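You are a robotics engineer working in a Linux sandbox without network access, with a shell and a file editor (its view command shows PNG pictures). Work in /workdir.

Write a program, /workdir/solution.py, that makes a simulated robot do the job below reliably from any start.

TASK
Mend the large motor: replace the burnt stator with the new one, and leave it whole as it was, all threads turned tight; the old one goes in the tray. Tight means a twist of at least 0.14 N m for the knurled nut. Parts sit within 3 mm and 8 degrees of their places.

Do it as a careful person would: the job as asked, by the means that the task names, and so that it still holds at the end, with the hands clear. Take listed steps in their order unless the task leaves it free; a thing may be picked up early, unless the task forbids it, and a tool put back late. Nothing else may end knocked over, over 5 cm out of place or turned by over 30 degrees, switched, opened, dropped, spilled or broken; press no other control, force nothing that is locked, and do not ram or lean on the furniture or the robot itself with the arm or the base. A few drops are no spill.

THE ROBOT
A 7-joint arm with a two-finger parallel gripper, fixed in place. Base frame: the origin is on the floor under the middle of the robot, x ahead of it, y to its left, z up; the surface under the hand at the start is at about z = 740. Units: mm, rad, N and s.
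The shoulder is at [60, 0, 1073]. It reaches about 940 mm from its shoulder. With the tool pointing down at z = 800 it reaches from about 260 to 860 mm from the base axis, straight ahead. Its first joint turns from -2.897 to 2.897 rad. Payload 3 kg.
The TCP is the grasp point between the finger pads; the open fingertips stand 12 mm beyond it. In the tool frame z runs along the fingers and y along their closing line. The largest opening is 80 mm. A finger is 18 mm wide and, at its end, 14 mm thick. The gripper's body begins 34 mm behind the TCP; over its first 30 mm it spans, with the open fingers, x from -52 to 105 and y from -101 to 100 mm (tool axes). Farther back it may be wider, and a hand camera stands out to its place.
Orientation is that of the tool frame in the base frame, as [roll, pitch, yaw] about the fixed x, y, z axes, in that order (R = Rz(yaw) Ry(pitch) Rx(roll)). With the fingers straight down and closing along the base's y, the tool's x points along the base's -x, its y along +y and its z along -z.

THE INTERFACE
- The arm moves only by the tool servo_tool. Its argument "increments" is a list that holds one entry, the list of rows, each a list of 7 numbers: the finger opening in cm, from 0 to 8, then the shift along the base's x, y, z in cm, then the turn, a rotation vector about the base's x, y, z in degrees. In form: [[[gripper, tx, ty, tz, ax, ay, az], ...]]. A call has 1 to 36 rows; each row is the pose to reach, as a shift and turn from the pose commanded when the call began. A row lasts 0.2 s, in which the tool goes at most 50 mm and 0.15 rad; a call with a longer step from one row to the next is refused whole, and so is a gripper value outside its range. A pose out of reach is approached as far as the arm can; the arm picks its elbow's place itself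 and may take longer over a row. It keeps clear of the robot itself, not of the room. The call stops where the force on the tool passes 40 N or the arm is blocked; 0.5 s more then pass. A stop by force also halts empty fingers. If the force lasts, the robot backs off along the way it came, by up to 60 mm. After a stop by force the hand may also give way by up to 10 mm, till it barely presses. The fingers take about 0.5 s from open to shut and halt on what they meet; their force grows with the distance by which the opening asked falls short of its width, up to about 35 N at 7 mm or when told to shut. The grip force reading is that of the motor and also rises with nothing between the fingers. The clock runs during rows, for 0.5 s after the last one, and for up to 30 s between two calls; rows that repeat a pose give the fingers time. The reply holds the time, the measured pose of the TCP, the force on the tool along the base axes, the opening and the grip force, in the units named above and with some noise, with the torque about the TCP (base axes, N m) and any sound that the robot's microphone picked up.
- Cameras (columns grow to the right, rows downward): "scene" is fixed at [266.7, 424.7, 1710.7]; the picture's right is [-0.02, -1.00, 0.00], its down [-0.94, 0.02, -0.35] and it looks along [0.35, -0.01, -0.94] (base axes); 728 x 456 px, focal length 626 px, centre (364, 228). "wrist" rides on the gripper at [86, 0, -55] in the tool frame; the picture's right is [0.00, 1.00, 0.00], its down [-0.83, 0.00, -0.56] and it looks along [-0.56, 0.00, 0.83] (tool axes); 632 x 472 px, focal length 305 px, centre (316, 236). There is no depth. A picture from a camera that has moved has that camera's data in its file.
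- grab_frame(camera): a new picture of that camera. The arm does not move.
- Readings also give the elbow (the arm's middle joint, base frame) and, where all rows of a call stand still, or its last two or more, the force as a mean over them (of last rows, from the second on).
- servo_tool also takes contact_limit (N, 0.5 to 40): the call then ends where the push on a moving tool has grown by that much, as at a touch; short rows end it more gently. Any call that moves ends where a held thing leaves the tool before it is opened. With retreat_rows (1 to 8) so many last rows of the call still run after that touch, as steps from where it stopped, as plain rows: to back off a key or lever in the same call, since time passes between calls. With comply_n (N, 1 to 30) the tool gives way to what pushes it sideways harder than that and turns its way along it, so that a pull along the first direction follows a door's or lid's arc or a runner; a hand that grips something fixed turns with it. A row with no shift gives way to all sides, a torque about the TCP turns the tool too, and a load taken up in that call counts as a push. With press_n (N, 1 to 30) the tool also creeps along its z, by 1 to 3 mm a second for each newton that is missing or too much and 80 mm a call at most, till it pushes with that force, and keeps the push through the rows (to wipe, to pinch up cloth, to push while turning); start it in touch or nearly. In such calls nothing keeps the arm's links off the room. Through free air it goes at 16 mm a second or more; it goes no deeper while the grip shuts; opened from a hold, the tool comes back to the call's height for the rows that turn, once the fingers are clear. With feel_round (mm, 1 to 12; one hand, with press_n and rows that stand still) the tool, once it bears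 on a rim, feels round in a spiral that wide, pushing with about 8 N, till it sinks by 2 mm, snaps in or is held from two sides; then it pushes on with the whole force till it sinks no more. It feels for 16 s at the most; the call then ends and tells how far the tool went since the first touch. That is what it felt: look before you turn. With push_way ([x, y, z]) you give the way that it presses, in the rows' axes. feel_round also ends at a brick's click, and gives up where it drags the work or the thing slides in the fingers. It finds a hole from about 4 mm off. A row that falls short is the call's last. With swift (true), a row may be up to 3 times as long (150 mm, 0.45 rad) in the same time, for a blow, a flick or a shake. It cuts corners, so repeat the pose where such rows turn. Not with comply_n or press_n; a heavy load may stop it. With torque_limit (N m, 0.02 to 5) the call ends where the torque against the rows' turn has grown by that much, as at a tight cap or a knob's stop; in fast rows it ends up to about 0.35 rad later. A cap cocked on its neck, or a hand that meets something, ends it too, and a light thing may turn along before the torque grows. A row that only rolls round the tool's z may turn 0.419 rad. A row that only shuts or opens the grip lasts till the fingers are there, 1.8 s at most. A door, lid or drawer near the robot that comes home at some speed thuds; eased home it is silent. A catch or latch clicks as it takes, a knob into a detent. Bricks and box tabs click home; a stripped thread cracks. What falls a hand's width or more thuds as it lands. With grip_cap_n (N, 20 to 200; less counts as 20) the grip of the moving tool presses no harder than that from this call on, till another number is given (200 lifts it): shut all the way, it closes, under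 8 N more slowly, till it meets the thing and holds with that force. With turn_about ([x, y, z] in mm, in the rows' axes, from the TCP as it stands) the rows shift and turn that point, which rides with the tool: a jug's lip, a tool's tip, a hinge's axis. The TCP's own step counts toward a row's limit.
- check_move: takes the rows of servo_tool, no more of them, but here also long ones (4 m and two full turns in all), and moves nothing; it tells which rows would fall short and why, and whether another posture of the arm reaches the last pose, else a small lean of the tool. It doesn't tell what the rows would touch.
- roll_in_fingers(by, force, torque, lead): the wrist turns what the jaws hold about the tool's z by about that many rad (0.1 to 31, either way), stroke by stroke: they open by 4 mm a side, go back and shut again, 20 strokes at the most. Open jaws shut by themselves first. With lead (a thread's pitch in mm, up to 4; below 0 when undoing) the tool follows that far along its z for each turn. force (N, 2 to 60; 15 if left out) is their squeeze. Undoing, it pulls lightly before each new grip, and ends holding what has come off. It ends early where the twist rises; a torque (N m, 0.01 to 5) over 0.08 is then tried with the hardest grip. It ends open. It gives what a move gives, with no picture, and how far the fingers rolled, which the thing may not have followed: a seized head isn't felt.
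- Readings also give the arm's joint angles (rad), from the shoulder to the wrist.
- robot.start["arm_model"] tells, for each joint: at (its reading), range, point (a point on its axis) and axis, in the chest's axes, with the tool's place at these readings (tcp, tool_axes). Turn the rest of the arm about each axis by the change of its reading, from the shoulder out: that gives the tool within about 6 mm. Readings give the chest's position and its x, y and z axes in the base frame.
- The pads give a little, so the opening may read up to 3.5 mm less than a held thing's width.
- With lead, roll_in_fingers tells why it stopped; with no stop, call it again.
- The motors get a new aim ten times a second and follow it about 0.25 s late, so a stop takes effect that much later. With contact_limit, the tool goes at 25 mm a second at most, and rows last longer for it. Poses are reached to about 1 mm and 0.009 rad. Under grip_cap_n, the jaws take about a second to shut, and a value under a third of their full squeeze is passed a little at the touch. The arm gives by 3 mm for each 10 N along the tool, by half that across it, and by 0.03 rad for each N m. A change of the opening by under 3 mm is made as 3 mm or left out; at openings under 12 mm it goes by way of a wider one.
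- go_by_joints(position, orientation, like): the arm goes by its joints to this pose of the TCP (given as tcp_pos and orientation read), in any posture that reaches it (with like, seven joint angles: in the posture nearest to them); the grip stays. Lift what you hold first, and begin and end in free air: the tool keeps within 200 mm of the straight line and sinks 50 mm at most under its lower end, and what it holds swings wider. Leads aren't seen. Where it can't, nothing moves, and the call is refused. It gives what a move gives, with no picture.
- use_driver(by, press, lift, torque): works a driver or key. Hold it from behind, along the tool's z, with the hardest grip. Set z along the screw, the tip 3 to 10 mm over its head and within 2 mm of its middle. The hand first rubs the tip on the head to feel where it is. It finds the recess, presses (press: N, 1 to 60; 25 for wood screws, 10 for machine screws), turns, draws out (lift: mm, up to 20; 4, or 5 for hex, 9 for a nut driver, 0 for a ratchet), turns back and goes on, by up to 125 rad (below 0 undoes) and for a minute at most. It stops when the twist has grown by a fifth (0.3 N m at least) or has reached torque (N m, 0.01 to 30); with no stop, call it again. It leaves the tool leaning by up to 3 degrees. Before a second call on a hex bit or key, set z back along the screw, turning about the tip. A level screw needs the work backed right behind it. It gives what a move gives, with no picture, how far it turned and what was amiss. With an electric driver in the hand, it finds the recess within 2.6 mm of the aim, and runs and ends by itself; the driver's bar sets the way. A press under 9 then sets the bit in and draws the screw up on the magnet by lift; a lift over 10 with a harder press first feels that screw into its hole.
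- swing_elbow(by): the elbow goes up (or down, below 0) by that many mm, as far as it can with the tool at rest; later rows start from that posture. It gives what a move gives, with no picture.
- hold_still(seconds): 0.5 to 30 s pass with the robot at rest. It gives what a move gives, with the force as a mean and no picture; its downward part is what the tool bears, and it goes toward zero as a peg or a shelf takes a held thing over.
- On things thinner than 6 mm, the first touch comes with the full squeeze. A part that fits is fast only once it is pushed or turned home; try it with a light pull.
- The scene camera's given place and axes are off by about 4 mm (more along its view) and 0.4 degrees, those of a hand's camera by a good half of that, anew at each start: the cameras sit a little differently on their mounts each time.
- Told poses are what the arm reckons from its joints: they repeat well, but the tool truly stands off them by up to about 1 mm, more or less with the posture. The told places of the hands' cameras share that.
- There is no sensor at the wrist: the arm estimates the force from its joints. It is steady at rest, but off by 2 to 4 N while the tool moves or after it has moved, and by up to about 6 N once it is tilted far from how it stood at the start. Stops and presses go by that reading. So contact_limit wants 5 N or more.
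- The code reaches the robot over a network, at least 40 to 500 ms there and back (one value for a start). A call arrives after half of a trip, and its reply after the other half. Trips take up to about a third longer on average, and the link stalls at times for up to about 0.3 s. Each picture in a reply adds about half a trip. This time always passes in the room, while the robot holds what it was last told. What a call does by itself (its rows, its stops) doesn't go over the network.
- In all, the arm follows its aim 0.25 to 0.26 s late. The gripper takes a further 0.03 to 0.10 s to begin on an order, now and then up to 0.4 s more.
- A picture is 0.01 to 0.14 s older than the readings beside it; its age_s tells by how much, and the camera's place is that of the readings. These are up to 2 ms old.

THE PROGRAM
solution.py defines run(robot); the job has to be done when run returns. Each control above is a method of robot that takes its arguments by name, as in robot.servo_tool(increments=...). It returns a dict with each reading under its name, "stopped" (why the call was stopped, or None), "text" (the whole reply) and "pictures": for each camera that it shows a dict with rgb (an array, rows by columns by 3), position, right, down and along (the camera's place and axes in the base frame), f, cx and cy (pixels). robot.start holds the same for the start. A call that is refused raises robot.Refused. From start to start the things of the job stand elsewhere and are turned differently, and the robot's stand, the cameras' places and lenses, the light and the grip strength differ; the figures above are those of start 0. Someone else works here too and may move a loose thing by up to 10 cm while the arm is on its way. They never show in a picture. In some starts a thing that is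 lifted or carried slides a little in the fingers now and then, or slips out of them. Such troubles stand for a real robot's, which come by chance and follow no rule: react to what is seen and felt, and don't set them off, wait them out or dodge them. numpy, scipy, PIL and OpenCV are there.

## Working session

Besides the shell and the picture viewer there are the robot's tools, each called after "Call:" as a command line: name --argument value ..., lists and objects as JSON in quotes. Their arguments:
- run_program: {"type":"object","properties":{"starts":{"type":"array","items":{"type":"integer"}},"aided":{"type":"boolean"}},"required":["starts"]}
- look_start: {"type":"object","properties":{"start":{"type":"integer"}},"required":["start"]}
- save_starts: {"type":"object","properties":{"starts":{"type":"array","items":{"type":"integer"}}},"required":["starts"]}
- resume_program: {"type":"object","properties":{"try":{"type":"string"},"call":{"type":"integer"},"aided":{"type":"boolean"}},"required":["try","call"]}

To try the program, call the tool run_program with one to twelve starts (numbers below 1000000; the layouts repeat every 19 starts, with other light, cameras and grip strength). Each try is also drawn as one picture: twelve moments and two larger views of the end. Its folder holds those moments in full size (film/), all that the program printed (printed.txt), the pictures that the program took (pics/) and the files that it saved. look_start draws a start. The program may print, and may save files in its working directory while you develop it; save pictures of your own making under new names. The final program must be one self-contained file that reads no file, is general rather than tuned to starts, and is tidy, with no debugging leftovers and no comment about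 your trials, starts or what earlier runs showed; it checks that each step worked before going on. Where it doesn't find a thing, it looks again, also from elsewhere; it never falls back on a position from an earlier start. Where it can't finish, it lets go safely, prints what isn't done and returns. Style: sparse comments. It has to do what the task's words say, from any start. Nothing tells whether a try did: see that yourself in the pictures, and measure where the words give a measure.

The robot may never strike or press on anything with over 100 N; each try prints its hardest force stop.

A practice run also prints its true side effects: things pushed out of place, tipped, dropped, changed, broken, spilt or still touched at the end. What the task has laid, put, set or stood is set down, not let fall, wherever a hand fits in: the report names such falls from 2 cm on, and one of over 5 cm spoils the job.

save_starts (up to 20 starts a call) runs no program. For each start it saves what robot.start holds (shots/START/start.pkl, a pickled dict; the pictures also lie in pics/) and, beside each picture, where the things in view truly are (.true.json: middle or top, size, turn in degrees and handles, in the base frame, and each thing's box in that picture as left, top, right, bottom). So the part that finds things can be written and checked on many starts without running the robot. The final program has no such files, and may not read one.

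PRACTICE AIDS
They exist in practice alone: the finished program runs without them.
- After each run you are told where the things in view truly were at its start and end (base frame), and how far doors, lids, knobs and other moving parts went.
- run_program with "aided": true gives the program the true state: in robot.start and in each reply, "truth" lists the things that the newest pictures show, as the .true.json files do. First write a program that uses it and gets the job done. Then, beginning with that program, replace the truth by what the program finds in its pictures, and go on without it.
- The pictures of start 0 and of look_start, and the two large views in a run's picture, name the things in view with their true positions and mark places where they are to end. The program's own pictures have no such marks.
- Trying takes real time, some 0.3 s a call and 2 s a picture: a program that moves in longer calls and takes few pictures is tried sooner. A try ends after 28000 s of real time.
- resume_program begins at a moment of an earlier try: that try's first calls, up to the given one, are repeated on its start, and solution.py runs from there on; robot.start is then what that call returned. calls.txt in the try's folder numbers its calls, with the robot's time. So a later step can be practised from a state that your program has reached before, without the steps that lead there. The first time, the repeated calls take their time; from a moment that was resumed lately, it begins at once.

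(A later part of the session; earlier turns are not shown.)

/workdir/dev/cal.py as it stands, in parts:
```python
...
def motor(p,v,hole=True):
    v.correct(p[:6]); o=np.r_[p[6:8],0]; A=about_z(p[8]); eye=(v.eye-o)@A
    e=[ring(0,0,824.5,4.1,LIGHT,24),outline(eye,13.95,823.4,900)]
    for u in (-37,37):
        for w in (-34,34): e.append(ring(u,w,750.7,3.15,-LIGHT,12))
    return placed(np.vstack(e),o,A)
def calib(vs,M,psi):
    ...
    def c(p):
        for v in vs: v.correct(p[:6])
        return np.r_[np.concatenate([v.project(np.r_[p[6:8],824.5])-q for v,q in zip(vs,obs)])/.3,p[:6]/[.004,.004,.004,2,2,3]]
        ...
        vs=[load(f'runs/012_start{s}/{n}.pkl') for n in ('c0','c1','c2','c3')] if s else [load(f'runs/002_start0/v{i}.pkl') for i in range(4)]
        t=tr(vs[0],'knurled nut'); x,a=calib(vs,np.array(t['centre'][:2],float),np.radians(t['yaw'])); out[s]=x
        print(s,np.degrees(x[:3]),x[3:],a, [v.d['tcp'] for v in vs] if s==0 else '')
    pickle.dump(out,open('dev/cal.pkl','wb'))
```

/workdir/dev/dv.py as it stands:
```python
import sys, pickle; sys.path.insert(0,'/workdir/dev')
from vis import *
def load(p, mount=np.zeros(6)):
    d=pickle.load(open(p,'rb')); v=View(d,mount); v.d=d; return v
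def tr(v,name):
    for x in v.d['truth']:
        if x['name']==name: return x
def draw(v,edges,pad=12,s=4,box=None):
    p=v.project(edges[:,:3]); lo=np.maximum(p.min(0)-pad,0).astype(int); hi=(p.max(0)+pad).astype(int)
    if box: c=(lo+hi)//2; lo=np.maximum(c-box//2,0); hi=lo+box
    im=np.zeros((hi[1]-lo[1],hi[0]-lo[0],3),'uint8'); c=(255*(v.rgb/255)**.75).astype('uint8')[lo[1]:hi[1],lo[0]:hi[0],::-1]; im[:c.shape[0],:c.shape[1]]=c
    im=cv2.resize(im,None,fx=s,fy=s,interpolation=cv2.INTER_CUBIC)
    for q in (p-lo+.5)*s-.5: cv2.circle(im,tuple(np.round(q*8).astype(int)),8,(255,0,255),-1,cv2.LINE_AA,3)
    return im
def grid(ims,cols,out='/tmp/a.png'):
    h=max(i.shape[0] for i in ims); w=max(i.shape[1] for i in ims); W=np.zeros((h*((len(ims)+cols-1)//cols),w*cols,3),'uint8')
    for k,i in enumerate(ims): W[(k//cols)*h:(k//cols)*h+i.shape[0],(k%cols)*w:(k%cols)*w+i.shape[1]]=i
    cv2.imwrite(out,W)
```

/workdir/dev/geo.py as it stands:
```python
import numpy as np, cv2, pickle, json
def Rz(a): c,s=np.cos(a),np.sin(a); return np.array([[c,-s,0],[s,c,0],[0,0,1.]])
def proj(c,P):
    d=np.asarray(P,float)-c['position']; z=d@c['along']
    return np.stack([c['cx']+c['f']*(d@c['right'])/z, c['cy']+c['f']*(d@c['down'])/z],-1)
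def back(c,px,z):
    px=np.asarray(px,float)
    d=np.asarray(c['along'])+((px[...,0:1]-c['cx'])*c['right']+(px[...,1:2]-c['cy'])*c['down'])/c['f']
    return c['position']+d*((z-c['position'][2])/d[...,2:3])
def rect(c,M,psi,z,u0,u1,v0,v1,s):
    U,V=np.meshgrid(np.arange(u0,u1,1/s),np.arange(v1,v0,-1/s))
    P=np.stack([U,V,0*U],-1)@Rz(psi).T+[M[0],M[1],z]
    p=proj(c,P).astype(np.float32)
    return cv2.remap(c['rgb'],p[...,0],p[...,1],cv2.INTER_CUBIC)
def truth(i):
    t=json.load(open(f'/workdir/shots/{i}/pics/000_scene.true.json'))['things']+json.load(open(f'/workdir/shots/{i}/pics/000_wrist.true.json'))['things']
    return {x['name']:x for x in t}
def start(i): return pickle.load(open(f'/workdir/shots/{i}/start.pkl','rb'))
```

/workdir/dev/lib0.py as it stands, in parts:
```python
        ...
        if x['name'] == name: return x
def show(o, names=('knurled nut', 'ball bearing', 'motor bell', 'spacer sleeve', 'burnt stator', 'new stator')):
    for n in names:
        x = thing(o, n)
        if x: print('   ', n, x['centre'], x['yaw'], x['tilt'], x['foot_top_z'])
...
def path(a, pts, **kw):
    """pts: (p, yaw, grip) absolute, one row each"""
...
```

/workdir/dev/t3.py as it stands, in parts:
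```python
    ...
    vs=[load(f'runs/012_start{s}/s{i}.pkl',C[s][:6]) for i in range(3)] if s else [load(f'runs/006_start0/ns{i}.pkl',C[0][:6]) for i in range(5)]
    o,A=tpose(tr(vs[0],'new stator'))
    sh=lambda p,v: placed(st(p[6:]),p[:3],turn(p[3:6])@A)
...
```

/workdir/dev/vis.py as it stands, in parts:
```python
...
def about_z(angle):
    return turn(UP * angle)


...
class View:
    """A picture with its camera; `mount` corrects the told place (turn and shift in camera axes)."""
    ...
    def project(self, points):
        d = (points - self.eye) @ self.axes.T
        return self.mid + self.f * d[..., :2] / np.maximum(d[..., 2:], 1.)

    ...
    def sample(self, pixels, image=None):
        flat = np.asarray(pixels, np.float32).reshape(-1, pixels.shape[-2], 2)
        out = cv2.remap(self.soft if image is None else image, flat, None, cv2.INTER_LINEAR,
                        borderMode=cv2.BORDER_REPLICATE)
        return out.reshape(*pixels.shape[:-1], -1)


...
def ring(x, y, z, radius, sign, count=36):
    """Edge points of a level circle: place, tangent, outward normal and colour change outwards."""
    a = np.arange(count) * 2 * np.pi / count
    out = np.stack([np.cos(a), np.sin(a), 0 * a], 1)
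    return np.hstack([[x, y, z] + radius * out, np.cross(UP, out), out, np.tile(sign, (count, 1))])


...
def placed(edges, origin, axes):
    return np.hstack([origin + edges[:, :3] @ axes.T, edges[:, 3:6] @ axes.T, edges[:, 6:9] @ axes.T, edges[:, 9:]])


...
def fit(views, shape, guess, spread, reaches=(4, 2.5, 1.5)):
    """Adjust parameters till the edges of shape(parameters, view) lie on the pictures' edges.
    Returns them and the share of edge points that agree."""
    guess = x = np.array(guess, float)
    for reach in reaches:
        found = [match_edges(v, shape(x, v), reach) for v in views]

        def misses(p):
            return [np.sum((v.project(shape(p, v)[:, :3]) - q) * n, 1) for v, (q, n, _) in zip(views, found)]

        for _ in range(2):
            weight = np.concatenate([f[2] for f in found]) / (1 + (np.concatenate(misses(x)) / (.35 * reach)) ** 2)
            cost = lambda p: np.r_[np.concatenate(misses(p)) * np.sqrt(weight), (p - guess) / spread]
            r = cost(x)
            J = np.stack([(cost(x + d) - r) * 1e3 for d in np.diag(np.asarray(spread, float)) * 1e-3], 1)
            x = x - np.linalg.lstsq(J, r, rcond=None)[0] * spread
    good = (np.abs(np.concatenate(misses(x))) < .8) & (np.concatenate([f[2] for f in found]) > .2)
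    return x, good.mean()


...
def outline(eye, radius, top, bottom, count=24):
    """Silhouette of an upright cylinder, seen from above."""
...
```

```bash
cd /workdir
python3 - <<'EOF'
import sys,glob; sys.path.insert(0,'dev')
from cal import *
import geo
def hsv(c): 
    h=cv2.cvtColor(np.float32(c).reshape(1,1,3)/255,cv2.COLOR_RGB2HSV)[0,0]; return '%3d %.2f %.2f'%tuple(h)
def patch(v,P,r):
    g=np.linspace(-r,r,5); Q=np.array([[P+np.array([a,b,0]) for a in g for b in g]])
    return np.median(v.sample(v.project(Q),v.rgb)[0],0)
for s in range(19):
    d=geo.start(s); T=geo.truth(s); v=View(d['pictures']['scene']); n=T['knurled nut']; M=np.r_[n['centre'][:2],0]; A=about_z(np.radians(n['yaw']))
    w=View(d['pictures']['wrist'])
    print(s,'mat',hsv(patch(v,M+A@[-60,130,740],30)),'| table',hsv(patch(v,M+A@[0,-200,740],30)),'| med',hsv(np.median(v.rgb.reshape(-1,3),0)),'| wrist med',hsv(np.median(w.rgb.reshape(-1,3),0)),'| finger',hsv(np.median(w.rgb[440:460,60:90].reshape(-1,3),0)),hsv(np.median(w.rgb[440:460,-90:-60].reshape(-1,3),0)))
C=pickle.load(open('dev/cal.pkl','rb'))
for s in (1,4,5,6,9,13,16):
    v=load(f'runs/012_start{s}/over.pkl',C[s][:6]); M=np.r_[C[s][6:8],0]; A=about_z(C[s][8]); t=tr(v,'scrap'); t=np.array(t.get('centre',t.get('top')),float)
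    print(s,'mat',hsv(patch(v,M+A@[-60,130,740],30)),'| table',hsv(patch(v,M+A@[-50,-170,740],20)),'| nut',hsv(patch(v,M+A@[0,-8,824],3)),'| bell',hsv(patch(v,M+A@[0,-25,790],2)),'| tray',hsv(patch(v,np.r_[t[:2],745],30)),'| plate',hsv(patch(v,M+A@[30,-20,750],4)))
EOF
```

```text
0 mat 217 0.17 0.71 | table  28 0.07 0.67 | med  16 0.06 0.67 | wrist med  26 0.05 0.67 | finger  29 0.03 0.56  29 0.06 0.41
1 mat 211 0.24 0.79 | table 168 0.02 0.72 | med 179 0.02 0.68 | wrist med  38 0.07 0.61 | finger  41 0.05 0.40  44 0.05 0.33
2 mat 191 0.06 0.51 | table  37 0.20 0.56 | med  33 0.19 0.60 | wrist med  41 0.14 0.54 | finger  37 0.14 0.44  38 0.14 0.46
3 mat 211 0.28 0.73 | table 187 0.05 0.67 | med 179 0.03 0.62 | wrist med  24 0.07 0.65 | finger  23 0.07 0.55  29 0.03 0.55
4 mat 213 0.19 0.51 | table  37 0.08 0.45 | med  27 0.10 0.53 | wrist med 105 0.03 0.58 | finger  29 0.03 0.59  17 0.04 0.72
5 mat 210 0.24 0.64 | table  89 0.02 0.60 | med  47 0.04 0.56 | wrist med  75 0.03 0.57 | finger  80 0.04 0.33  59 0.04 0.38
6 mat 207 0.29 0.66 | table 179 0.06 0.59 | med 186 0.06 0.59 | wrist med  46 0.08 0.62 | finger 120 0.02 0.56  59 0.04 0.48
7 mat 209 0.23 0.67 | table 110 0.03 0.60 | med 120 0.01 0.58 | wrist med  77 0.05 0.60 | finger  51 0.07 0.44  59 0.05 0.44
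8 mat 211 0.21 0.56 | table  23 0.08 0.49 | med  29 0.06 0.52 | wrist med  59 0.03 0.46 | finger 149 0.02 0.40 159 0.03 0.38
9 mat 212 0.28 0.63 | table 188 0.05 0.51 | med 223 0.07 0.58 | wrist med  59 0.02 0.58 | finger 100 0.03 0.45  80 0.03 0.43
10 mat 210 0.22 0.63 | table  65 0.03 0.57 | med  44 0.03 0.56 | wrist med 186 0.07 0.59 | finger 195 0.09 0.51 199 0.09 0.48
11 mat 210 0.21 0.60 | table  54 0.04 0.60 | med  29 0.05 0.60 | wrist med  54 0.07 0.64 | finger  53 0.07 0.54  85 0.05 0.56
12 mat 214 0.28 0.66 | table 210 0.06 0.57 | med 222 0.07 0.58 | wrist med 201 0.08 0.54 | finger 212 0.09 0.45 213 0.14 0.52
13 mat 192 0.18 0.44 | table  69 0.12 0.41 | med  70 0.12 0.41 | wrist med 134 0.03 0.47 | finger 120 0.01 0.35 179 0.04 0.41
14 mat 211 0.34 0.64 | table 204 0.12 0.57 | med 210 0.11 0.57 | wrist med 192 0.11 0.50 | finger 200 0.17 0.42 193 0.13 0.38
15 mat 211 0.26 0.54 | table 255 0.02 0.31 | med 179 0.01 0.55 | wrist med  33 0.13 0.50 | finger  34 0.11 0.43  34 0.10 0.47
16 mat 215 0.19 0.56 | table  23 0.07 0.56 | med  17 0.07 0.54 | wrist med  37 0.15 0.50 | finger  41 0.09 0.45  41 0.11 0.35
17 mat 213 0.30 0.56 | table 197 0.05 0.46 | med 220 0.05 0.49 | wrist med  90 0.03 0.54 | finger 149 0.02 0.45  90 0.02 0.43
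18 mat 211 0.21 0.55 | table  97 0.03 0.57 | med  59 0.02 0.53 | wrist med  67 0.06 0.55 | finger  46 0.09 0.38  54 0.08 0.31
1 mat 211 0.20 0.89 | table  52 0.05 0.69 | nut 218 0.65 0.69 | bell 150 0.61 0.25 | tray   4 0.58 0.85 | plate 272 0.03 0.35
4 mat 214 0.21 0.71 | table  31 0.06 0.57 | nut 219 0.68 0.49 | bell 149 0.61 0.19 | tray   4 0.63 0.60 | plate 261 0.03 0.24
5 mat 209 0.22 0.73 | table  73 0.04 0.61 | nut 218 0.67 0.53 | bell 150 0.66 0.21 | tray   4 0.64 0.67 | plate 203 0.03 0.27
6 mat 211 0.21 0.71 | table  56 0.04 0.59 | nut 218 0.67 0.53 | bell 151 0.66 0.21 | tray   5 0.64 0.64 | plate 199 0.02 0.26
9 mat 213 0.22 0.71 | table  71 0.01 0.60 | nut 219 0.68 0.51 | bell 151 0.64 0.21 | tray   4 0.65 0.62 | plate 225 0.05 0.25
13 mat 210 0.25 0.64 | table 142 0.03 0.49 | nut 218 0.70 0.46 | bell 152 0.70 0.17 | tray   4 0.62 0.55 | plate 212 0.06 0.23
16 mat 211 0.13 0.66 | table  40 0.11 0.58 | nut 218 0.63 0.49 | bell 146 0.64 0.19 | tray   6 0.67 0.68 | plate  25 0.09 0.27
```

```bash
cd /workdir; python3 - <<'EOF'
import sys,glob; sys.path.insert(0,'dev')
from cal import *
def ld(f,m=np.zeros(6)):
    d=pickle.load(open(f,'rb')); d['position']=np.array(d['position'])-[1.19,.68,0]; v=View(d,m); v.d=d; return v
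vs=[ld(f'runs/002_start0/v{i}.pkl') for i in range(4)]
x,a=calib(vs,np.array([520.,431]),-np.pi/4); print(x,a); m=x[:6]; M=x[6:8]
ims=[]
def test(name,h,shape,D,files):
    for f in files:
        v=ld(f'runs/{f}.pkl',m); t=tr(v,name); c=np.array(t['centre'])+[0,0,h/2]
        hand=np.linalg.norm(c-v.d['tcp'])<12
        if hand: c[:2]=v.d['tcp'][:2]; sp=[.01,.01,5]
        elif abs(c[2]-740-h)<2: c[2]=740+h; sp=[5,5,.01]
        else: c[:2]=M; sp=[.01,.01,5]
        sh=lambda p,v: placed(shape(p[3:],v.eye-p[:3]),p[:3],np.eye(3))
        x,a=fit([v],sh,np.r_[c,D],sp+[1]*len(D),(5,3,2,1.5))
        print(f[-22:],'hand' if hand else '',x[:3]-c,x[2].round(1),x[3:],round(a,2))
    ims.append(draw(v,sh(x,v),s=2,box=170))
test('knurled nut',14.5,lambda D,e: np.vstack([ring(0,0,0,D[0],LIGHT,24),outline(e,D[1],D[2],D[3])]),[4.1,13.95,-1.1,-14],['004_start0/off2','007_start0/knurled nut_0','005_start0/knurled nut_p','007_start0/knurled nut_1'])
test('ball bearing',9,lambda D,e: np.vstack([ring(0,0,0,D[0],RED,24),ring(0,0,0,D[1],-RED,24),outline(e,D[2],D[3],D[4])]),[6.2,9.1,11,0,-9],['005_start0/ball bearing_'+k for k in '0p1']+['007_start0/ball bearing_'+k for k in '031'])
test('spacer sleeve',12,lambda D,e: np.vstack([ring(0,0,0,D[0],LIGHT,24),outline(e,D[1],D[2],D[3])]),[4.2,8.5,0,-12],['005_start0/spacer sleeve_'+k for k in '0p1']+['007_start0/spacer sleeve_'+k for k in '013'])
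test('motor bell',34,lambda D,e: np.vstack([ring(0,0,0,D[0],LIGHT,24),ring(0,0,0,D[4],LIGHT,36),outline(e,D[1],D[2],D[3])]),[4.2,25,-1,-34,21.7],['005_start0/motor bell_'+k for k in '0p1']+['007_start0/motor bell_'+k for k in '013'])
grid(ims,4)
EOF
```

```text
[  0.     0.    -0.    -1.78   1.35   4.73 519.57 431.22  -0.78] 0.8984375
004_start0/off2 hand [-0.   0.   0.1] 856.3 [  3.97  13.68  -0.32 -14.2 ] 0.49
7_start0/knurled nut_0  [-0.11 -0.11 -0.  ] 754.5 [  4.01  13.96  -1.33 -10.77] 1.0
5_start0/knurled nut_p  [-0.07  0.37 -0.  ] 754.5 [  4.06  14.01  -1.35 -10.94] 1.0
7_start0/knurled nut_1 hand [-0.    0.   -0.36] 838.9 [  4.06  13.42  -0.43 -13.97] 0.82
_start0/ball bearing_0  [ 0.   -0.    0.51] 809.0 [ 6.27  8.99 11.11  0.04 -8.97] 0.76
_start0/ball bearing_p  [-0.3  -0.17 -0.  ] 749.0 [ 6.21  9.03 10.85  0.03 -9.19] 0.91
_start0/ball bearing_1 hand [-0.    0.    0.24] 856.7 [ 6.36  8.94 10.56  0.17 -9.4 ] 0.82
_start0/ball bearing_0  [-0.37 -0.03 -0.  ] 749.0 [ 6.22  9.03 10.8   0.15 -9.28] 0.94
_start0/ball bearing_3  [ 0.   -0.    1.08] 809.6 [ 6.25  8.93 11.11 -0.   -9.37] 0.77
_start0/ball bearing_1 hand [-0.    0.    0.52] 833.0 [ 6.36  8.91 10.76 -0.04 -9.33] 0.96
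start0/spacer sleeve_0  [-0.   0.  -0.7] 795.3 [  4.21   9.02  -0.28 -12.55] 0.61
start0/spacer sleeve_p  [-0.73  0.6  -0.  ] 752.0 [  4.09   8.22   0.03 -12.12] 1.0
start0/spacer sleeve_1 hand [-0.   0.  -0.2] 859.8 [  4.1    8.08   0.08 -12.12] 0.8
start0/spacer sleeve_0  [-0.53  0.9   0.  ] 752.0 [  4.1    8.2    0.11 -12.24] 1.0
start0/spacer sleeve_1 hand [-0.    0.    0.13] 836.1 [  4.14   8.2    0.06 -12.06] 0.97
start0/spacer sleeve_3  [-0.    0.   -0.48] 795.5 [  4.91   9.1    0.33 -12.41] 0.55
05_start0/motor bell_0  [ 0.   -0.    0.72] 800.7 [  4.82  24.49  -2.01 -35.36  21.28] 0.55
05_start0/motor bell_p  [ 0.29  0.45 -0.  ] 774.0 [  4.1   24.6   -1.16 -34.21  20.7 ] 0.81
05_start0/motor bell_1 hand [-0.    0.   -0.53] 867.5 [  4.06  24.99  -0.98 -34.1   21.19] 0.6
07_start0/motor bell_0  [ 0.32  0.72 -0.  ] 774.0 [  4.12  24.6   -1.34 -34.28  20.72] 0.81
07_start0/motor bell_1 hand [-0.    0.   -0.02] 858.0 [  4.06  24.9   -0.82 -33.94  20.8 ] 0.8
07_start0/motor bell_3  [-0.    0.   -0.03] 800.0 [  4.29  24.54  -1.44 -34.87  20.67] 0.71
```

```bash
cd /workdir
sed -n 5,8p runs/004_start0/calls.txt | cut -c1-700; for r in 009 010 011; do echo == $r; tail -n 14 runs/${r}_start0/printed.txt | cut -c1-330; done
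```

```text
5 12.1 s servo_tool
6 13.6 s servo_tool
7 18.3 s servo_tool
8 19.8 s servo_tool
== 009
535.8 [519.6, 430.8, 825.2] F [1.1, 1.4, 0.0] Tz -0.14 w 26.4  
@ cmd -32.5 lag 0.001 Tz -0.14 825.2 26.4 -49.0 [810.0, 825.0] 
537.7 [519.6, 430.8, 825.2] F [0.5, -0.5, -0.6] Tz -0.09 w 26.4  
@ cmd -35.9 lag -0.000 Tz -0.09 825.2 26.4 -52.0 [810.0, 825.0] 
538.8 [519.6, 430.8, 825.1] F [0.3, 0.0, -1.8] Tz -0.11 w 26.4  
@ cmd -39.4 lag 0.002 Tz -0.11 825.1 26.4 -55.0 [810.0, 825.0] 
539.9 [519.6, 430.8, 825.1] F [-1.1, 0.7, -4.6] Tz -0.1 w 26.4  
@ cmd -42.8 lag 0.001 Tz -0.10 825.1 26.4 -59.0 [810.0, 825.0] 
541.0 [519.6, 430.8, 825.1] F [-0.4, -1.5, -4.0] Tz -0.06 w 26.4  
@ cmd -46.3 lag -0.004 Tz -0.06 825.1 26.4 -63.0 [810.0, 825.0] 
542.2 [519.6, 430.7, 825.1] F [-0.7, -1.5, -4.9] Tz -0.07 w 26.4  
@ cmd -49.7 lag 0.002 Tz -0.07 825.1 26.4 -66.0 [810.0, 825.0] 
543.3 [519.6, 430.7, 825.1] F [-0.7, -2.3, -4.7] Tz -0.08 w 26.4  
@ cmd -53.1 lag -0.000 Tz -0.08 825.1 26.4 -69.0 [810.0, 825.0] 
== 010
544.5 [519.0, 430.8, 825.1] F [0.0, -1.0, -0.7] Tz 0.01 w 27.1  
@ cmd 24.0 lag 0.008 Tz 0.01 825.1 27.1 -94.0 [809.0, 825.0] 
545.6 [519.0, 430.8, 825.1] F [-0.7, -0.9, -1.1] Tz 0.05 w 27.1  
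@ cmd 23.2 lag 0.011 Tz 0.05 825.1 27.1 -94.0 [809.0, 825.0] 
546.7 [519.0, 430.8, 825.1] F [-1.0, -0.3, -1.3] Tz 0.04 w 27.1  
@ cmd 22.3 lag 0.008 Tz 0.04 825.1 27.1 -94.0 [809.0, 824.0] 
547.8 [519.0, 430.8, 825.1] F [-1.2, -0.3, -1.4] Tz 0.06 w 26.9  
@ cmd 21.5 lag 0.009 Tz 0.06 825.1 26.9 -94.0 [809.0, 824.0] 
548.9 [519.0, 430.8, 825.1] F [-0.9, 0.1, -1.3] Tz 0.08 w 26.9  
@ cmd 20.6 lag 0.012 Tz 0.08 825.1 26.9 -94.0 [809.0, 825.0] 
550.1 [519.0, 430.8, 825.1] F [-1.3, 0.2, -1.1] Tz 0.06 w 26.9  
@ cmd 19.7 lag 0.010 Tz 0.06 825.1 26.9 -94.0 [809.0, 825.0] 
551.2 [519.0, 430.8, 825.1] F [-0.7, -0.4, -0.9] Tz 0.06 w 26.9  
@ cmd 18.9 lag 0.011 Tz 0.06 825.1 26.9 -94.0 [809.0, 825.0] 
== 011
stopped in row 3: it sank and bears again, or is held from two sides; the commanded pose is now the measured one
    spacer sleeve [520.0, 431.0, 790.0] -45.0 0 [784.0, 796.0]
--- offset [-0.8, 0]
362.1 [518.6, 430.9, 825.4] F [0.5, 0.0, -2.8] Tz 0.03 w 16.1  
364.6 [519.0, 431.0, 817.9] F [1.0, -0.2, -1.6] Tz 0.23 w 16.1  
--- offset [0, 0.8]
366.0 [519.2, 431.5, 825.7] F [0.6, -0.1, -2.4] Tz 0.03 w 16.1  
368.4 [519.1, 431.7, 822.0] F [-0.8, -0.1, -1.2] Tz 0.19 w 16.1 stopped in row 8: the force on the tool changed by as much a 
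372.5 [519.5, 431.4, 797.1] F [0.2, -1.4, -0.3] Tz 0.07 w 16.1 stopped in row 3: it sank and bears again, or is held from t {'the tool went since the first touch': [0.2, -0.1, -25.0]}
stopped in row 3: it sank and bears again, or is held from two sides; the commanded pose is now the measured one
    spacer sleeve [520.0, 431.0, 790.0] -45.0 0 [784.0, 796.0]
--- offset [0, -0.8]
374.6 [519.3, 430.3, 825.3] F [0.8, -0.5, -2.4] Tz -0.2 w 16.1  
377.2 [519.5, 430.6, 816.9] F [-0.1, -1.3, -1.3] Tz -0.09 w 16.1  
```

```bash
cd /workdir; cat > dev/core_a.py <<'EOF'
"""Mend the large motor: take it apart, swap the stator and put it together again.

Units are mm, rad and N. Once the motor is found, all poses are in the bench frame: its origin is on the floor
under the shaft, and the stator's tab points along -y.
"""
from dataclasses import dataclass, field
from typing import Callable

import cv2
import numpy as np
from scipy.optimize import least_squares
from scipy.spatial.transform import Rotation

TABLE, SCREW_TOP, POST_TOP, SHAFT_TOP = 740., 750.7, 764., 820.
TRAY_FLOOR, TRAY_RIM = 744., 765.
PITCH = 1.25
UP = np.array([0., 0., 1.])


class Mishap(Exception):
    """A step went wrong and may be tried again."""


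class GiveUp(Exception):
    """The job can't be finished."""


# ---------------------------------------------------------------- geometry

def turn(vector):
    return Rotation.from_rotvec(vector).as_matrix()


def about_z(angle):
    return turn(UP * angle)


def unit(v):
    return v / np.linalg.norm(v, axis=-1, keepdims=True)


def wrap(angle):
    return (angle + np.pi) % (2 * np.pi) - np.pi


class Pose:
    def __init__(self, at=(0, 0, 0), axes=np.eye(3)):
        self.at, self.axes = np.array(at, float), axes

    def __matmul__(self, other):
        return Pose(self.place(other.at), self.axes @ other.axes)

    def place(self, points):
        return self.at + np.asarray(points, float) @ self.axes.T

    def inverse(self):
        return Pose(-self.at @ self.axes, self.axes.T)

    def lifted(self, by):
        return Pose(self.at + by * UP, self.axes)

    def at_height(self, z):
        return self.lifted(z - self.at[2])

    def nudged(self, by):
        return Pose(self.at + by[:3], turn(by[3:]) @ self.axes)

    def heading(self):
        return np.arctan2(self.axes[1, 0], self.axes[0, 0])

    def tilt(self):
        return np.arccos(min(abs(self.axes[2, 2]), 1))


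def hand(x, y, z, yaw=0.):
    """Fingers down; at yaw 0 they close along x and the camera is on the -y side."""
    return Pose((x, y, z), about_z(yaw + np.pi / 2) @ np.diag([-1., 1., -1.]))


def yaw_of(tool):
    return wrap(tool.heading() + np.pi / 2)


# ---------------------------------------------------------------- pictures

class View:
    """A picture whose camera hangs on `anchor` by `mount`: a turn and a shift in the camera's axes."""

    def __init__(self, picture, frame, anchor, mount, white):
        rgb = np.clip(np.asarray(picture['rgb'], np.float32) * (150 / white).astype(np.float32), 0, 300)
        self.soft = cv2.GaussianBlur(np.sqrt(rgb * 255), (0, 0), .6)
        self.hsv = cv2.cvtColor(cv2.GaussianBlur(rgb / 255, (0, 0), .7), cv2.COLOR_RGB2HSV)
        self.size = np.array(rgb.shape[1::-1])
        self.f, self.mid = picture['f'], np.array([picture['cx'], picture['cy']]) - .5
        self.anchor, self.told = frame.inverse().place(anchor), camera_axes(picture) @ frame.axes
        self.hang(mount)

    def hang(self, mount):
        self.axes = turn(mount[:3]) @ self.told
        self.eye = self.anchor + mount[3:] @ self.told

    def project(self, points):
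        d = (points - self.eye) @ self.axes.T
        return self.mid + self.f * d[..., :2] / np.maximum(d[..., 2:], 1.)

    def onto(self, pixel, z):
        ray = (np.asarray(pixel, float) - self.mid) / self.f @ self.axes[:2] + self.axes[2]
        return self.eye + ray * (z - self.eye[2]) / min(ray[2], -.05)

    def colour(self, hues, saturation, value=.12, palest=1.):
        h, s, v = self.hsv.transpose(2, 0, 1)
        return (((h - hues[0]) % 360 < hues[1] - hues[0]) & (s > saturation) & (s <= palest) & (v > value)).astype(np.uint8)

    def clutter(self):
        return ((self.hsv[..., 1] > .42) | (self.hsv[..., 2] < .3)).astype(np.uint8)

    def read(self, mask, points, outside=0):
        pixels = self.project(points).astype(np.float32)
        return cv2.remap(mask, pixels.reshape(-1, pixels.shape[-2], 2), None, cv2.INTER_NEAREST,
                         borderValue=outside).reshape(pixels.shape[:-1])

    def blobs(self, mask, z, least, most):
        """Middles of the patches that cover so many square mm at height z."""
        _, _, stats, middles = cv2.connectedComponentsWithStats(cv2.morphologyEx(mask, cv2.MORPH_CLOSE, np.ones((5, 5))))
        found = []
        for count, middle in zip(stats[1:, cv2.CC_STAT_AREA], middles[1:]):
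            if count >= 12:
                point, right, down = (self.onto(middle + d, z) for d in ((0, 0), (1, 0), (0, 1)))
                if least < count * abs(np.cross(right - point, down - point)[2]) < most:
                    found.append(point)
        return found


def camera_axes(picture):
    return np.array([picture[k] for k in ('right', 'down', 'along')], float)


def white_of(picture):
    return np.maximum(np.median(np.reshape(picture['rgb'], (-1, 3)), 0), 20)


BLUE, GREEN, RED = ((205, 240), .48), ((120, 180), .4, .06), ((-15, 16), .42)
BRASS, COPPER, MAT = ((30, 55), .5), ((14, 40), .35), ((190, 235), .1, .3, .42)

# Rows of an edge model: point, tangent, outward normal, and the change of colour going outwards.
ANY, LIGHTER, REDDER = np.zeros(3), np.ones(3) / 3 ** .5, np.array([.82, -.41, -.41])


def arc(middle, radius, first, last, change, count):
    a = np.linspace(first, last, count)
    out = np.stack([np.cos(a), np.sin(a), 0 * a], 1)
    return np.hstack([middle + radius * out, out[:, [1, 0, 2]] * [-1, 1, 1], out, np.tile(change, (count, 1))])


def ring(middle, radius, change, count=24):
    return arc(np.array(middle, float), radius, 0, 2 * np.pi * (1 - 1 / count), change, count)


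def line(a, b, out, change, count):
    a, b = np.array(a, float), np.array(b, float)
    return np.hstack([np.linspace(a, b, count), np.tile(np.r_[unit(b - a), out, change], (count, 1))])


def silhouette(eye, radius, top, bottom):
    near, half = np.arctan2(eye[1], eye[0]), np.arccos(radius / max(np.hypot(*eye[:2]), radius))
    far_z, near_z = (top, bottom) if eye[2] > top else (bottom, top) if eye[2] < bottom else (top, top)
    edges = [arc(far_z * UP, radius, near + half, near - half + 2 * np.pi, ANY, 24),
             arc(near_z * UP, radius, near - half, near + half, ANY, 16)]
    for a in (near - half, near + half):
        out = np.array([np.cos(a), np.sin(a), 0])
        edges.append(line(radius * out + bottom * UP, radius * out + top * UP, out, ANY, 5))
    return np.vstack(edges)


def placed(edges, pose):
    return np.hstack([pose.place(edges[:, :3]), edges[:, 3:6] @ pose.axes.T, edges[:, 6:9] @ pose.axes.T, edges[:, 9:]])


def edge_profiles(view, edges, offsets):
    """How strongly the colour changes as expected, at these pixel offsets across each edge."""
    at = view.project(edges[:, :3])
    along = unit(view.project(edges[:, :3] + .1 * edges[:, 3:6]) - at + 1e-9)
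    across = along[:, ::-1] * [1, -1]
    across *= np.sign(np.sum(across * (view.project(edges[:, :3] + .1 * edges[:, 6:9]) - at), 1))[:, None]
    grid = at[:, None] + offsets[None, :, None] * across[:, None]
    step = sum(side / 2 * cv2.remap(view.soft, np.float32(grid + (.75 * side * across + k * along)[:, None]), None,
                                    cv2.INTER_LINEAR, borderMode=cv2.BORDER_REPLICATE)
               for side in (-1, 1) for k in (-.7, .7))
    change = edges[:, None, 9:]
    strength = np.where(change.any(2), np.sum(step * change, 2), np.linalg.norm(step, axis=2))
    return at, across, np.maximum(strength, 0) * np.all((at > 2) & (at < view.size - 3), 1)[:, None]


def edge_score(view, edges, slack=1.):
    strength = edge_profiles(view, edges, np.linspace(-slack, slack, 5))[2].max(1)
    return np.mean(np.minimum(strength / 30, 1))


def match_edges(view, edges, reach):
    offsets = np.arange(-reach, reach + .01, .25)
    at, across, strength = edge_profiles(view, edges, offsets)
    best = np.argmax(strength * np.exp(-.5 * (offsets / reach) ** 2), 1)
    weight = np.clip((strength[np.arange(len(best)), best] - 5) / 15, 0, 1) * (best > 0) * (best < len(offsets) - 1)
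    return at + offsets[best, None] * across, across, weight


def fit(views, shape, guess, spread, reaches=(5, 3, 2, 1.5)):
    """Adjust parameters till the edges of shape(parameters, view) lie on those in the pictures.
    Returns the parameters and the share of edge points that agree."""
    x = guess = np.array(guess, float)
    spread = np.array(spread, float)
    for reach in reaches:
        found = [match_edges(view, shape(x, view), reach) for view in views]
        seen = np.concatenate([weight for _, _, weight in found])

        def misses(p):
            gaps = []
            for view, (spots, across, _) in zip(views, found):
                points = shape(p, view)[:, :3]
                gaps.append(np.sum((view.project(points) - spots) * across, 1))
            return np.concatenate(gaps)

        for _ in range(2):
            miss = misses(x)
            weight = np.sqrt(seen / (1 + (miss / (.35 * reach)) ** 2))
            slopes = np.stack([(misses(x + d) - miss) * weight * 1e3 for d in np.diag(spread) * 1e-3], 1)
            x = x - spread * np.linalg.lstsq(np.vstack([slopes, np.eye(len(x))]),
                                             np.r_[miss * weight, (x - guess) / spread], rcond=None)[0]
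    return x, np.mean((np.abs(misses(x)) < .8) & (seen > .2))


# ---------------------------------------------------------------- parts

@dataclass(eq=False)
class Part:
    """A part's frame is in the middle of its top face. `grip` is the TCP's height in it, `seat` its z in the motor."""
    name: str
    radius: float
    height: float
    grip: float
    seat: float
    colour: tuple
    band: float
    face: np.ndarray
    side: tuple = None

    def edges(self, pose, view):
        edges = self.face
        if self.side:
            edges = np.vstack([edges, silhouette(pose.inverse().place(view.eye), *self.side)])
        return placed(edges, pose)

    def fit(self, view, pose, spread, reaches=(5, 3, 2, 1.5)):
        x, agreement = fit([view], lambda p, v: self.edges(pose.nudged(p), v), np.zeros(6), spread, reaches)
        return pose.nudged(x), agreement

    def shows(self, view, pose):
        """Share of a ring on the top face that has the part's colour."""
        return view.read(view.colour(*self.colour), pose.place(ring((0, 0, 0), self.band, ANY)[:, :3])).mean()


def stator_edges():
    edges = [ring((0, 0, 0), 5.9, LIGHTER), ring((0, 0, 0), 9.65, REDDER)]
    for angle in np.radians(range(0, 360, 30)):
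        edges.append(placed(line((19.2, -2, -1.75), (19.2, 2, -1.75), (1, 0, 0), -REDDER, 3), Pose(axes=about_z(angle))))
        for s in (-1, 1):
            slot = line((10.5, .76 * s, -.75), (17, .76 * s, -.75), (0, s, 0), LIGHTER, 3)
            edges.append(placed(slot, Pose(axes=about_z(angle + np.pi / 12))))
    return np.vstack(edges)


TAB = np.vstack([ring((31, y, -20), 1.87, -LIGHTER, 10) for y in (-4.5, 0, 4.5)]
                + [line((27, 6.8 * s, -20), (33, 6.8 * s, -20), (0, s, 0), LIGHTER, 4) for s in (-1, 1)]
                + [line((35, -5, -20), (35, 5, -20), (1, 0, 0), LIGHTER, 5)])
HUB = np.vstack([ring((0, 0, 0), 5.9, LIGHTER), ring((0, 0, 0), 9.65, REDDER)])
SCREWS = np.vstack([ring((x, y, SCREW_TOP), 3.15, -LIGHTER, 12) for x in (-37, 37) for y in (-34, 34)])
HOLE = ring((0, 0, 0), 4.1, LIGHTER)

NUT = Part('knurled nut', 14, 15, -2, 824.5, BLUE, 9, HOLE, (13.95, -1.2, -11))
BEARING = Part('ball bearing', 11, 9, 4, 809, RED, 7.6,
               np.vstack([ring((0, 0, 0), 6.25, REDDER), ring((0, 0, 0), 9, -REDDER)]), (10.85, 0, -9.2))
BELL = Part('motor bell', 25, 34, -8, 800, GREEN, 22.5,
            np.vstack([HOLE, ring((0, 0, 0), 20.75, LIGHTER, 36)]), (24.7, -1.1, -34.2))
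SLEEVE = Part('spacer sleeve', 8.3, 12, 1, 796, BRASS, 6.3, HOLE, (8.2, 0, -12.1))
NEW = Part('new stator', 20.5, 26, 3.5, 784, COPPER, 14, np.vstack([stator_edges(), TAB]))
BURNT = Part('burnt stator', 20.5, 26, 3.5, 784, ((0, 361), -1, 0), 14,
             np.vstack([ring((0, 0, 0), 5.9, LIGHTER), ring((0, 0, 0), 9.65, -LIGHTER), TAB]))
STATORS = (NEW, BURNT)
STATOR_REST, STATOR_LEAN = TABLE + 23.4, np.radians(10)


def lying_stator(x, y, heading, z=STATOR_REST):
    """A loose stator rests on its tab and leans away from it."""
    return Pose((x, y, z), about_z(heading) @ turn([0, -STATOR_LEAN, 0]))


def seated(part):
    return Pose(part.seat * UP, about_z(-np.pi / 2))
EOF
cat > dev/t4.py <<'EOF'
import sys,pickle,time; sys.path.insert(0,'/workdir/dev')
from core_a import *
import geo
np.set_printoptions(precision=2,suppress=True,linewidth=200)
def spot_nut(view):
    green, mat = view.colour(*GREEN), view.colour(*MAT)
    best=[]
    for p in view.blobs(view.colour(*BLUE), NUT.seat - 3, 250, 1800):
        bell = view.read(green, np.stack([ring((*p[:2], z), 22, ANY)[:, :3] for z in (780, 790, 800)])).mean()
        around = view.read(mat, np.stack([ring((*p[:2], TABLE), r, ANY)[:, :3] for r in (65, 75, 90)])).mean()
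        best.append((round(bell,2),round(around,2),p))
    return best
for s in range(19):
    d=geo.start(s); T=geo.truth(s); n=np.array(T['knurled nut']['centre'])
    for cam in ('scene','wrist'):
        p=d['pictures'][cam]; v=View(p,Pose(),p['position'],np.zeros(6),white_of(p))
        print(s,cam,[(a,b,(c-n)[:2].round()) for a,b,c in spot_nut(v)])
EOF
python3 dev/t4.py | sed 's/np.float64//g; s/array//g'
```

```text
0 scene [((0.0), (0.25), ([290.,  96.])), ((0.0), (0.0), ([279., 562.])), ((0.74), (0.92), ([11.,  6.]))]
0 wrist [((0.81), (0.76), ([-8.,  5.])), ((0.0), (0.39), ([234.,  93.])), ((0.0), (0.0), ([282., 244.]))]
1 scene [((0.0), (0.03), ([-184.,  704.])), ((0.0), (0.0), ([-186.,  595.])), ((0.0), (0.32), ([118., 253.])), ((0.0), (0.0), ([-34., 326.])), ((0.54), (0.68), ([4., 2.]))]
1 wrist []
2 scene [((0.0), (0.33), ([277.,  62.])), ((0.6), (0.78), ([1., 1.]))]
2 wrist [((0.71), (0.69), ([-3., -2.])), ((0.0), (0.42), ([242.,  59.])), ((0.0), (0.01), ([253., 160.]))]
3 scene [((0.0), (0.32), ([234., 114.])), ((0.0), (0.03), ([274., 547.])), ((0.71), (0.9), ([ 4., -5.]))]
3 wrist [((0.72), (0.75), ([-9.,  1.])), ((0.0), (0.46), ([189., 112.])), ((0.0), (0.0), ([215., 220.])), ((0.0), (0.01), ([228., 301.]))]
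4 scene [((0.0), (0.03), ([-46., 331.])), ((0.0), (0.26), ([123., 260.])), ((0.57), (0.9), ([2., 2.]))]
4 wrist [((0.67), (0.85), ([-3., -1.])), ((0.0), (0.32), ([102., 245.]))]
5 scene [((0.0), (0.21), ([ 274., -123.])), ((0.0), (0.0), ([587., 185.])), ((0.0), (0.0), ([321.,  31.])), ((0.67), (0.89), ([  6., -11.]))]
5 wrist [((0.0), (0.0), ([-96., 549.])), ((0.78), (0.74), ([-7.,  7.])), ((0.0), (0.01), ([353.,  23.]))]
6 scene [((0.22), (0.01), ([-290.,  642.])), ((0.0), (0.42), ([228.,  79.])), ((0.67), (0.88), ([1., 1.]))]
6 wrist [((0.75), (0.71), ([-2., -2.])), ((0.0), (0.5), ([206.,  56.]))]
7 scene [((0.12), (0.03), ([251., 659.])), ((0.0), (0.39), ([ 215., -118.]))]
7 wrist [((0.72), (0.81), ([-4.,  1.])), ((0.0), (0.38), ([199., -99.])), ((0.0), (0.0), ([297.,  29.]))]
8 scene [((0.0), (0.0), ([256., 548.])), ((0.0), (0.36), ([218., 112.])), ((0.76), (0.71), ([-9.,  1.]))]
8 wrist [((0.67), (0.58), ([-10., -10.])), ((0.0), (0.04), ([191., 205.]))]
9 scene [((0.0), (0.07), ([701., 197.])), ((0.0), (0.21), ([ 266., -141.])), ((0.0), (0.04), ([583., 196.])), ((0.71), (0.9), ([ 1., -5.]))]
9 wrist [((0.75), (0.76), ([-5., -0.])), ((0.0), (0.35), ([ 234., -137.])), ((0.0), (0.0), ([308., -45.])), ((0.0), (0.01), ([357.,  27.]))]
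10 scene [((0.0), (0.31), ([248.,  97.])), ((0.0), (0.0), ([191., 245.])), ((0.68), (0.89), ([  1., -10.]))]
10 wrist [((0.0), (0.04), ([-447.,  337.])), ((0.79), (0.76), ([-5., -0.])), ((0.0), (0.36), ([215., 108.])), ((0.0), (0.0), ([235., 197.])), ((0.0), (0.0), ([244., 264.]))]
11 scene [((0.0), (0.32), ([231.,  98.])), ((0.74), (0.83), ([-8., -8.]))]
11 wrist [((0.0), (0.03), ([-497.,  323.])), ((0.67), (0.78), ([-12.,   1.])), ((0.0), (0.46), ([198., 107.])), ((0.0), (0.01), ([229., 270.])), ((0.0), (0.0), ([267., 551.]))]
12 scene [((0.0), (0.33), ([272.,  55.])), ((0.72), (0.88), ([ 6., -8.]))]
12 wrist [((0.78), (0.76), ([-8., -2.])), ((0.0), (0.49), ([223.,  58.])), ((0.0), (0.0), ([251., 231.])), ((0.0), (0.04), ([243., 156.]))]
13 scene [((0.0), (0.0), ([-195.,  571.])), ((0.0), (0.26), ([ 84., 250.])), ((0.68), (0.85), ([ 1., -4.]))]
13 wrist [((0.0), (0.38), ([ 49., 224.]))]
14 scene [((0.0), (0.01), ([357., 626.])), ((0.0), (0.01), ([276., 545.])), ((0.0), (0.36), ([269.,  69.])), ((0.0), (0.01), ([203., 217.])), ((0.67), (0.82), ([3., 1.]))]
14 wrist [((0.75), (0.6), ([-8., -3.])), ((0.03), (0.0), ([243., 182.]))]
15 scene [((0.0), (0.01), ([356., 635.])), ((0.0), (0.26), ([262., 106.])), ((0.69), (0.85), ([5., 2.]))]
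15 wrist [((0.75), (0.69), ([-0., -3.])), ((0.0), (0.0), ([227., 208.]))]
16 scene [((0.12), (0.0), ([-289.,  645.])), ((0.0), (0.26), ([230., 115.])), ((0.0), (0.07), ([-429.,  330.])), ((0.69), (0.75), ([-2., -9.]))]
16 wrist [((0.0), (0.33), ([201.,  88.]))]
17 scene [((0.0), (0.0), ([168., 261.])), ((0.0), (0.29), ([246., 102.])), ((0.75), (0.93), ([3., 0.]))]
17 wrist [((0.75), (0.79), ([-4.,  7.])), ((0.0), (0.33), ([213., 111.])), ((0.0), (0.04), ([210., 202.]))]
18 scene [((0.0), (0.03), ([171., 227.])), ((0.0), (0.26), ([264.,  79.])), ((0.71), (0.93), ([ -5., -14.]))]
18 wrist [((0.83), (0.79), ([-5.,  6.])), ((0.0), (0.38), ([233., 101.])), ((0.0), (0.0), ([260., 255.]))]
```

```bash
cd /workdir; ls runs/004_start0 runs/008_start0 | head -40; grep -n "def run" -A45 runs/004_start0/solution.py 2>/dev/null | cut -c1-220; sed -n 8,14p runs/004_start0/printed.txt | cut -c1-200
```

```text
runs/004_start0:
calls.txt
film
film.png
off.pkl
off.png
off2.pkl
off2.png
pics
printed.txt
solution.py

runs/008_start0:
calls.txt
film
film.png
pics
printed.txt
solution.py
62:def run(robot):
63-    a = Arm(robot)
64-    nut = thing(robot.start, 'knurled nut'); M = np.array(nut['centre']); psi = np.radians(nut['yaw'])
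65-    y0 = psi + np.pi / 2
66-    a.go([M[0], M[1], 900], down(y0), grip=40)
67-    a.go([M[0], M[1], 840]); a.go([M[0], M[1], 818], step=10)
68-    z = 818.
69-    P = lambda z: [M[0], M[1], z]
70-    A = np.radians(120); n = 6
71-    for k in range(40):
72-        pts = [(P(z), down(y0 - A / 2 + (A if k else A / 2) * (1 - i / n)), 38) for i in range(1, n + 1)]
73-        pts += [(P(z), down(y0 - A / 2), 0)] * 4
74-        pts += [(P(z + 1.25 / 3 * i / n), down(y0 - A / 2 + A * i / n), 0) for i in range(1, n + 1)]
75-        z += 1.25 / 3
76-        pts += [pts[-1]]
77-        path(a, pts)
78-        o = path(a, [(P(z + 1.5), a.R, 0), (P(z + 3), a.R, 0)] + [(P(z + 3), a.R, 0)] * 2)
79-        show(o, ['knurled nut'])
80-        if o['tcp_pos'][2] > z + 2.2 and o['mean force'][2] > -4: break
81-        path(a, [(P(z), a.R, 0)] * 2 + [(P(z), a.R, 38)] * 2)
82-    show(a.snap('off'))
83-    a.go(P(z + 25), step=5); a.go(R=down(y0))
84-    show(a.snap('off2'))
path [520.  431.  818.8] -> [519.1, 431.7, 819.0] [3.14, 0.0, -1.304] F [-3.6, 2.4, -0.7] None T [0.09, 0.14, -0.03] w 27.4 35.0 None t 18.3 [0.668, 0.609, 0.087, 1.897, -0.082, 0.642, -1.031] 
path [520.  431.  821.8] -> [519.1, 431.7, 819.0] [3.138, 0.0, -1.304] F [-2.1, 3.5, -4.7] [-2.07, 3.54, -4.75] T [0.09, 0.1, -0.02] w 27.4 35.5 None t 19.8 [0.668, 0.607, 0.087, 1.897, -0.082, 0.642,
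    knurled nut [520.0, 431.0, 818.0] -164.0 0 [810.0, 825.0]
path [520.  431.  818.8] -> [520.2, 430.6, 819.2] [3.14, 0.0, -1.313] F [-1.8, 0.5, -1.0] [-2.12, 0.72, -1.05] T [-0.03, 0.13, 0.07] w 38.4 0.0 None t 21.6 [0.668, 0.607, 0.086, 1.897, -0.08, 0.642, -
path [520.  431.  819.2] -> [519.3, 431.8, 819.5] [3.14, -0.002, -1.304] F [-3.2, 2.3, -0.5] None T [-0.04, -0.21, 0.02] w 27.4 34.7 None t 26.3 [0.681, 0.607, 0.077, 1.897, -0.073, 0.642, -1.037] 
path [520.  431.  822.2] -> [519.2, 431.8, 819.5] [3.138, -0.002, -1.304] F [-0.9, 4.2, -6.7] [-0.78, 4.33, -6.76] T [0.0, -0.24, 0.03] w 27.4 35.1 None t 27.9 [0.679, 0.607, 0.077, 1.897, -0.073, 0.6
    knurled nut [520.0, 431.0, 818.0] -44.0 0 [811.0, 826.0]
```

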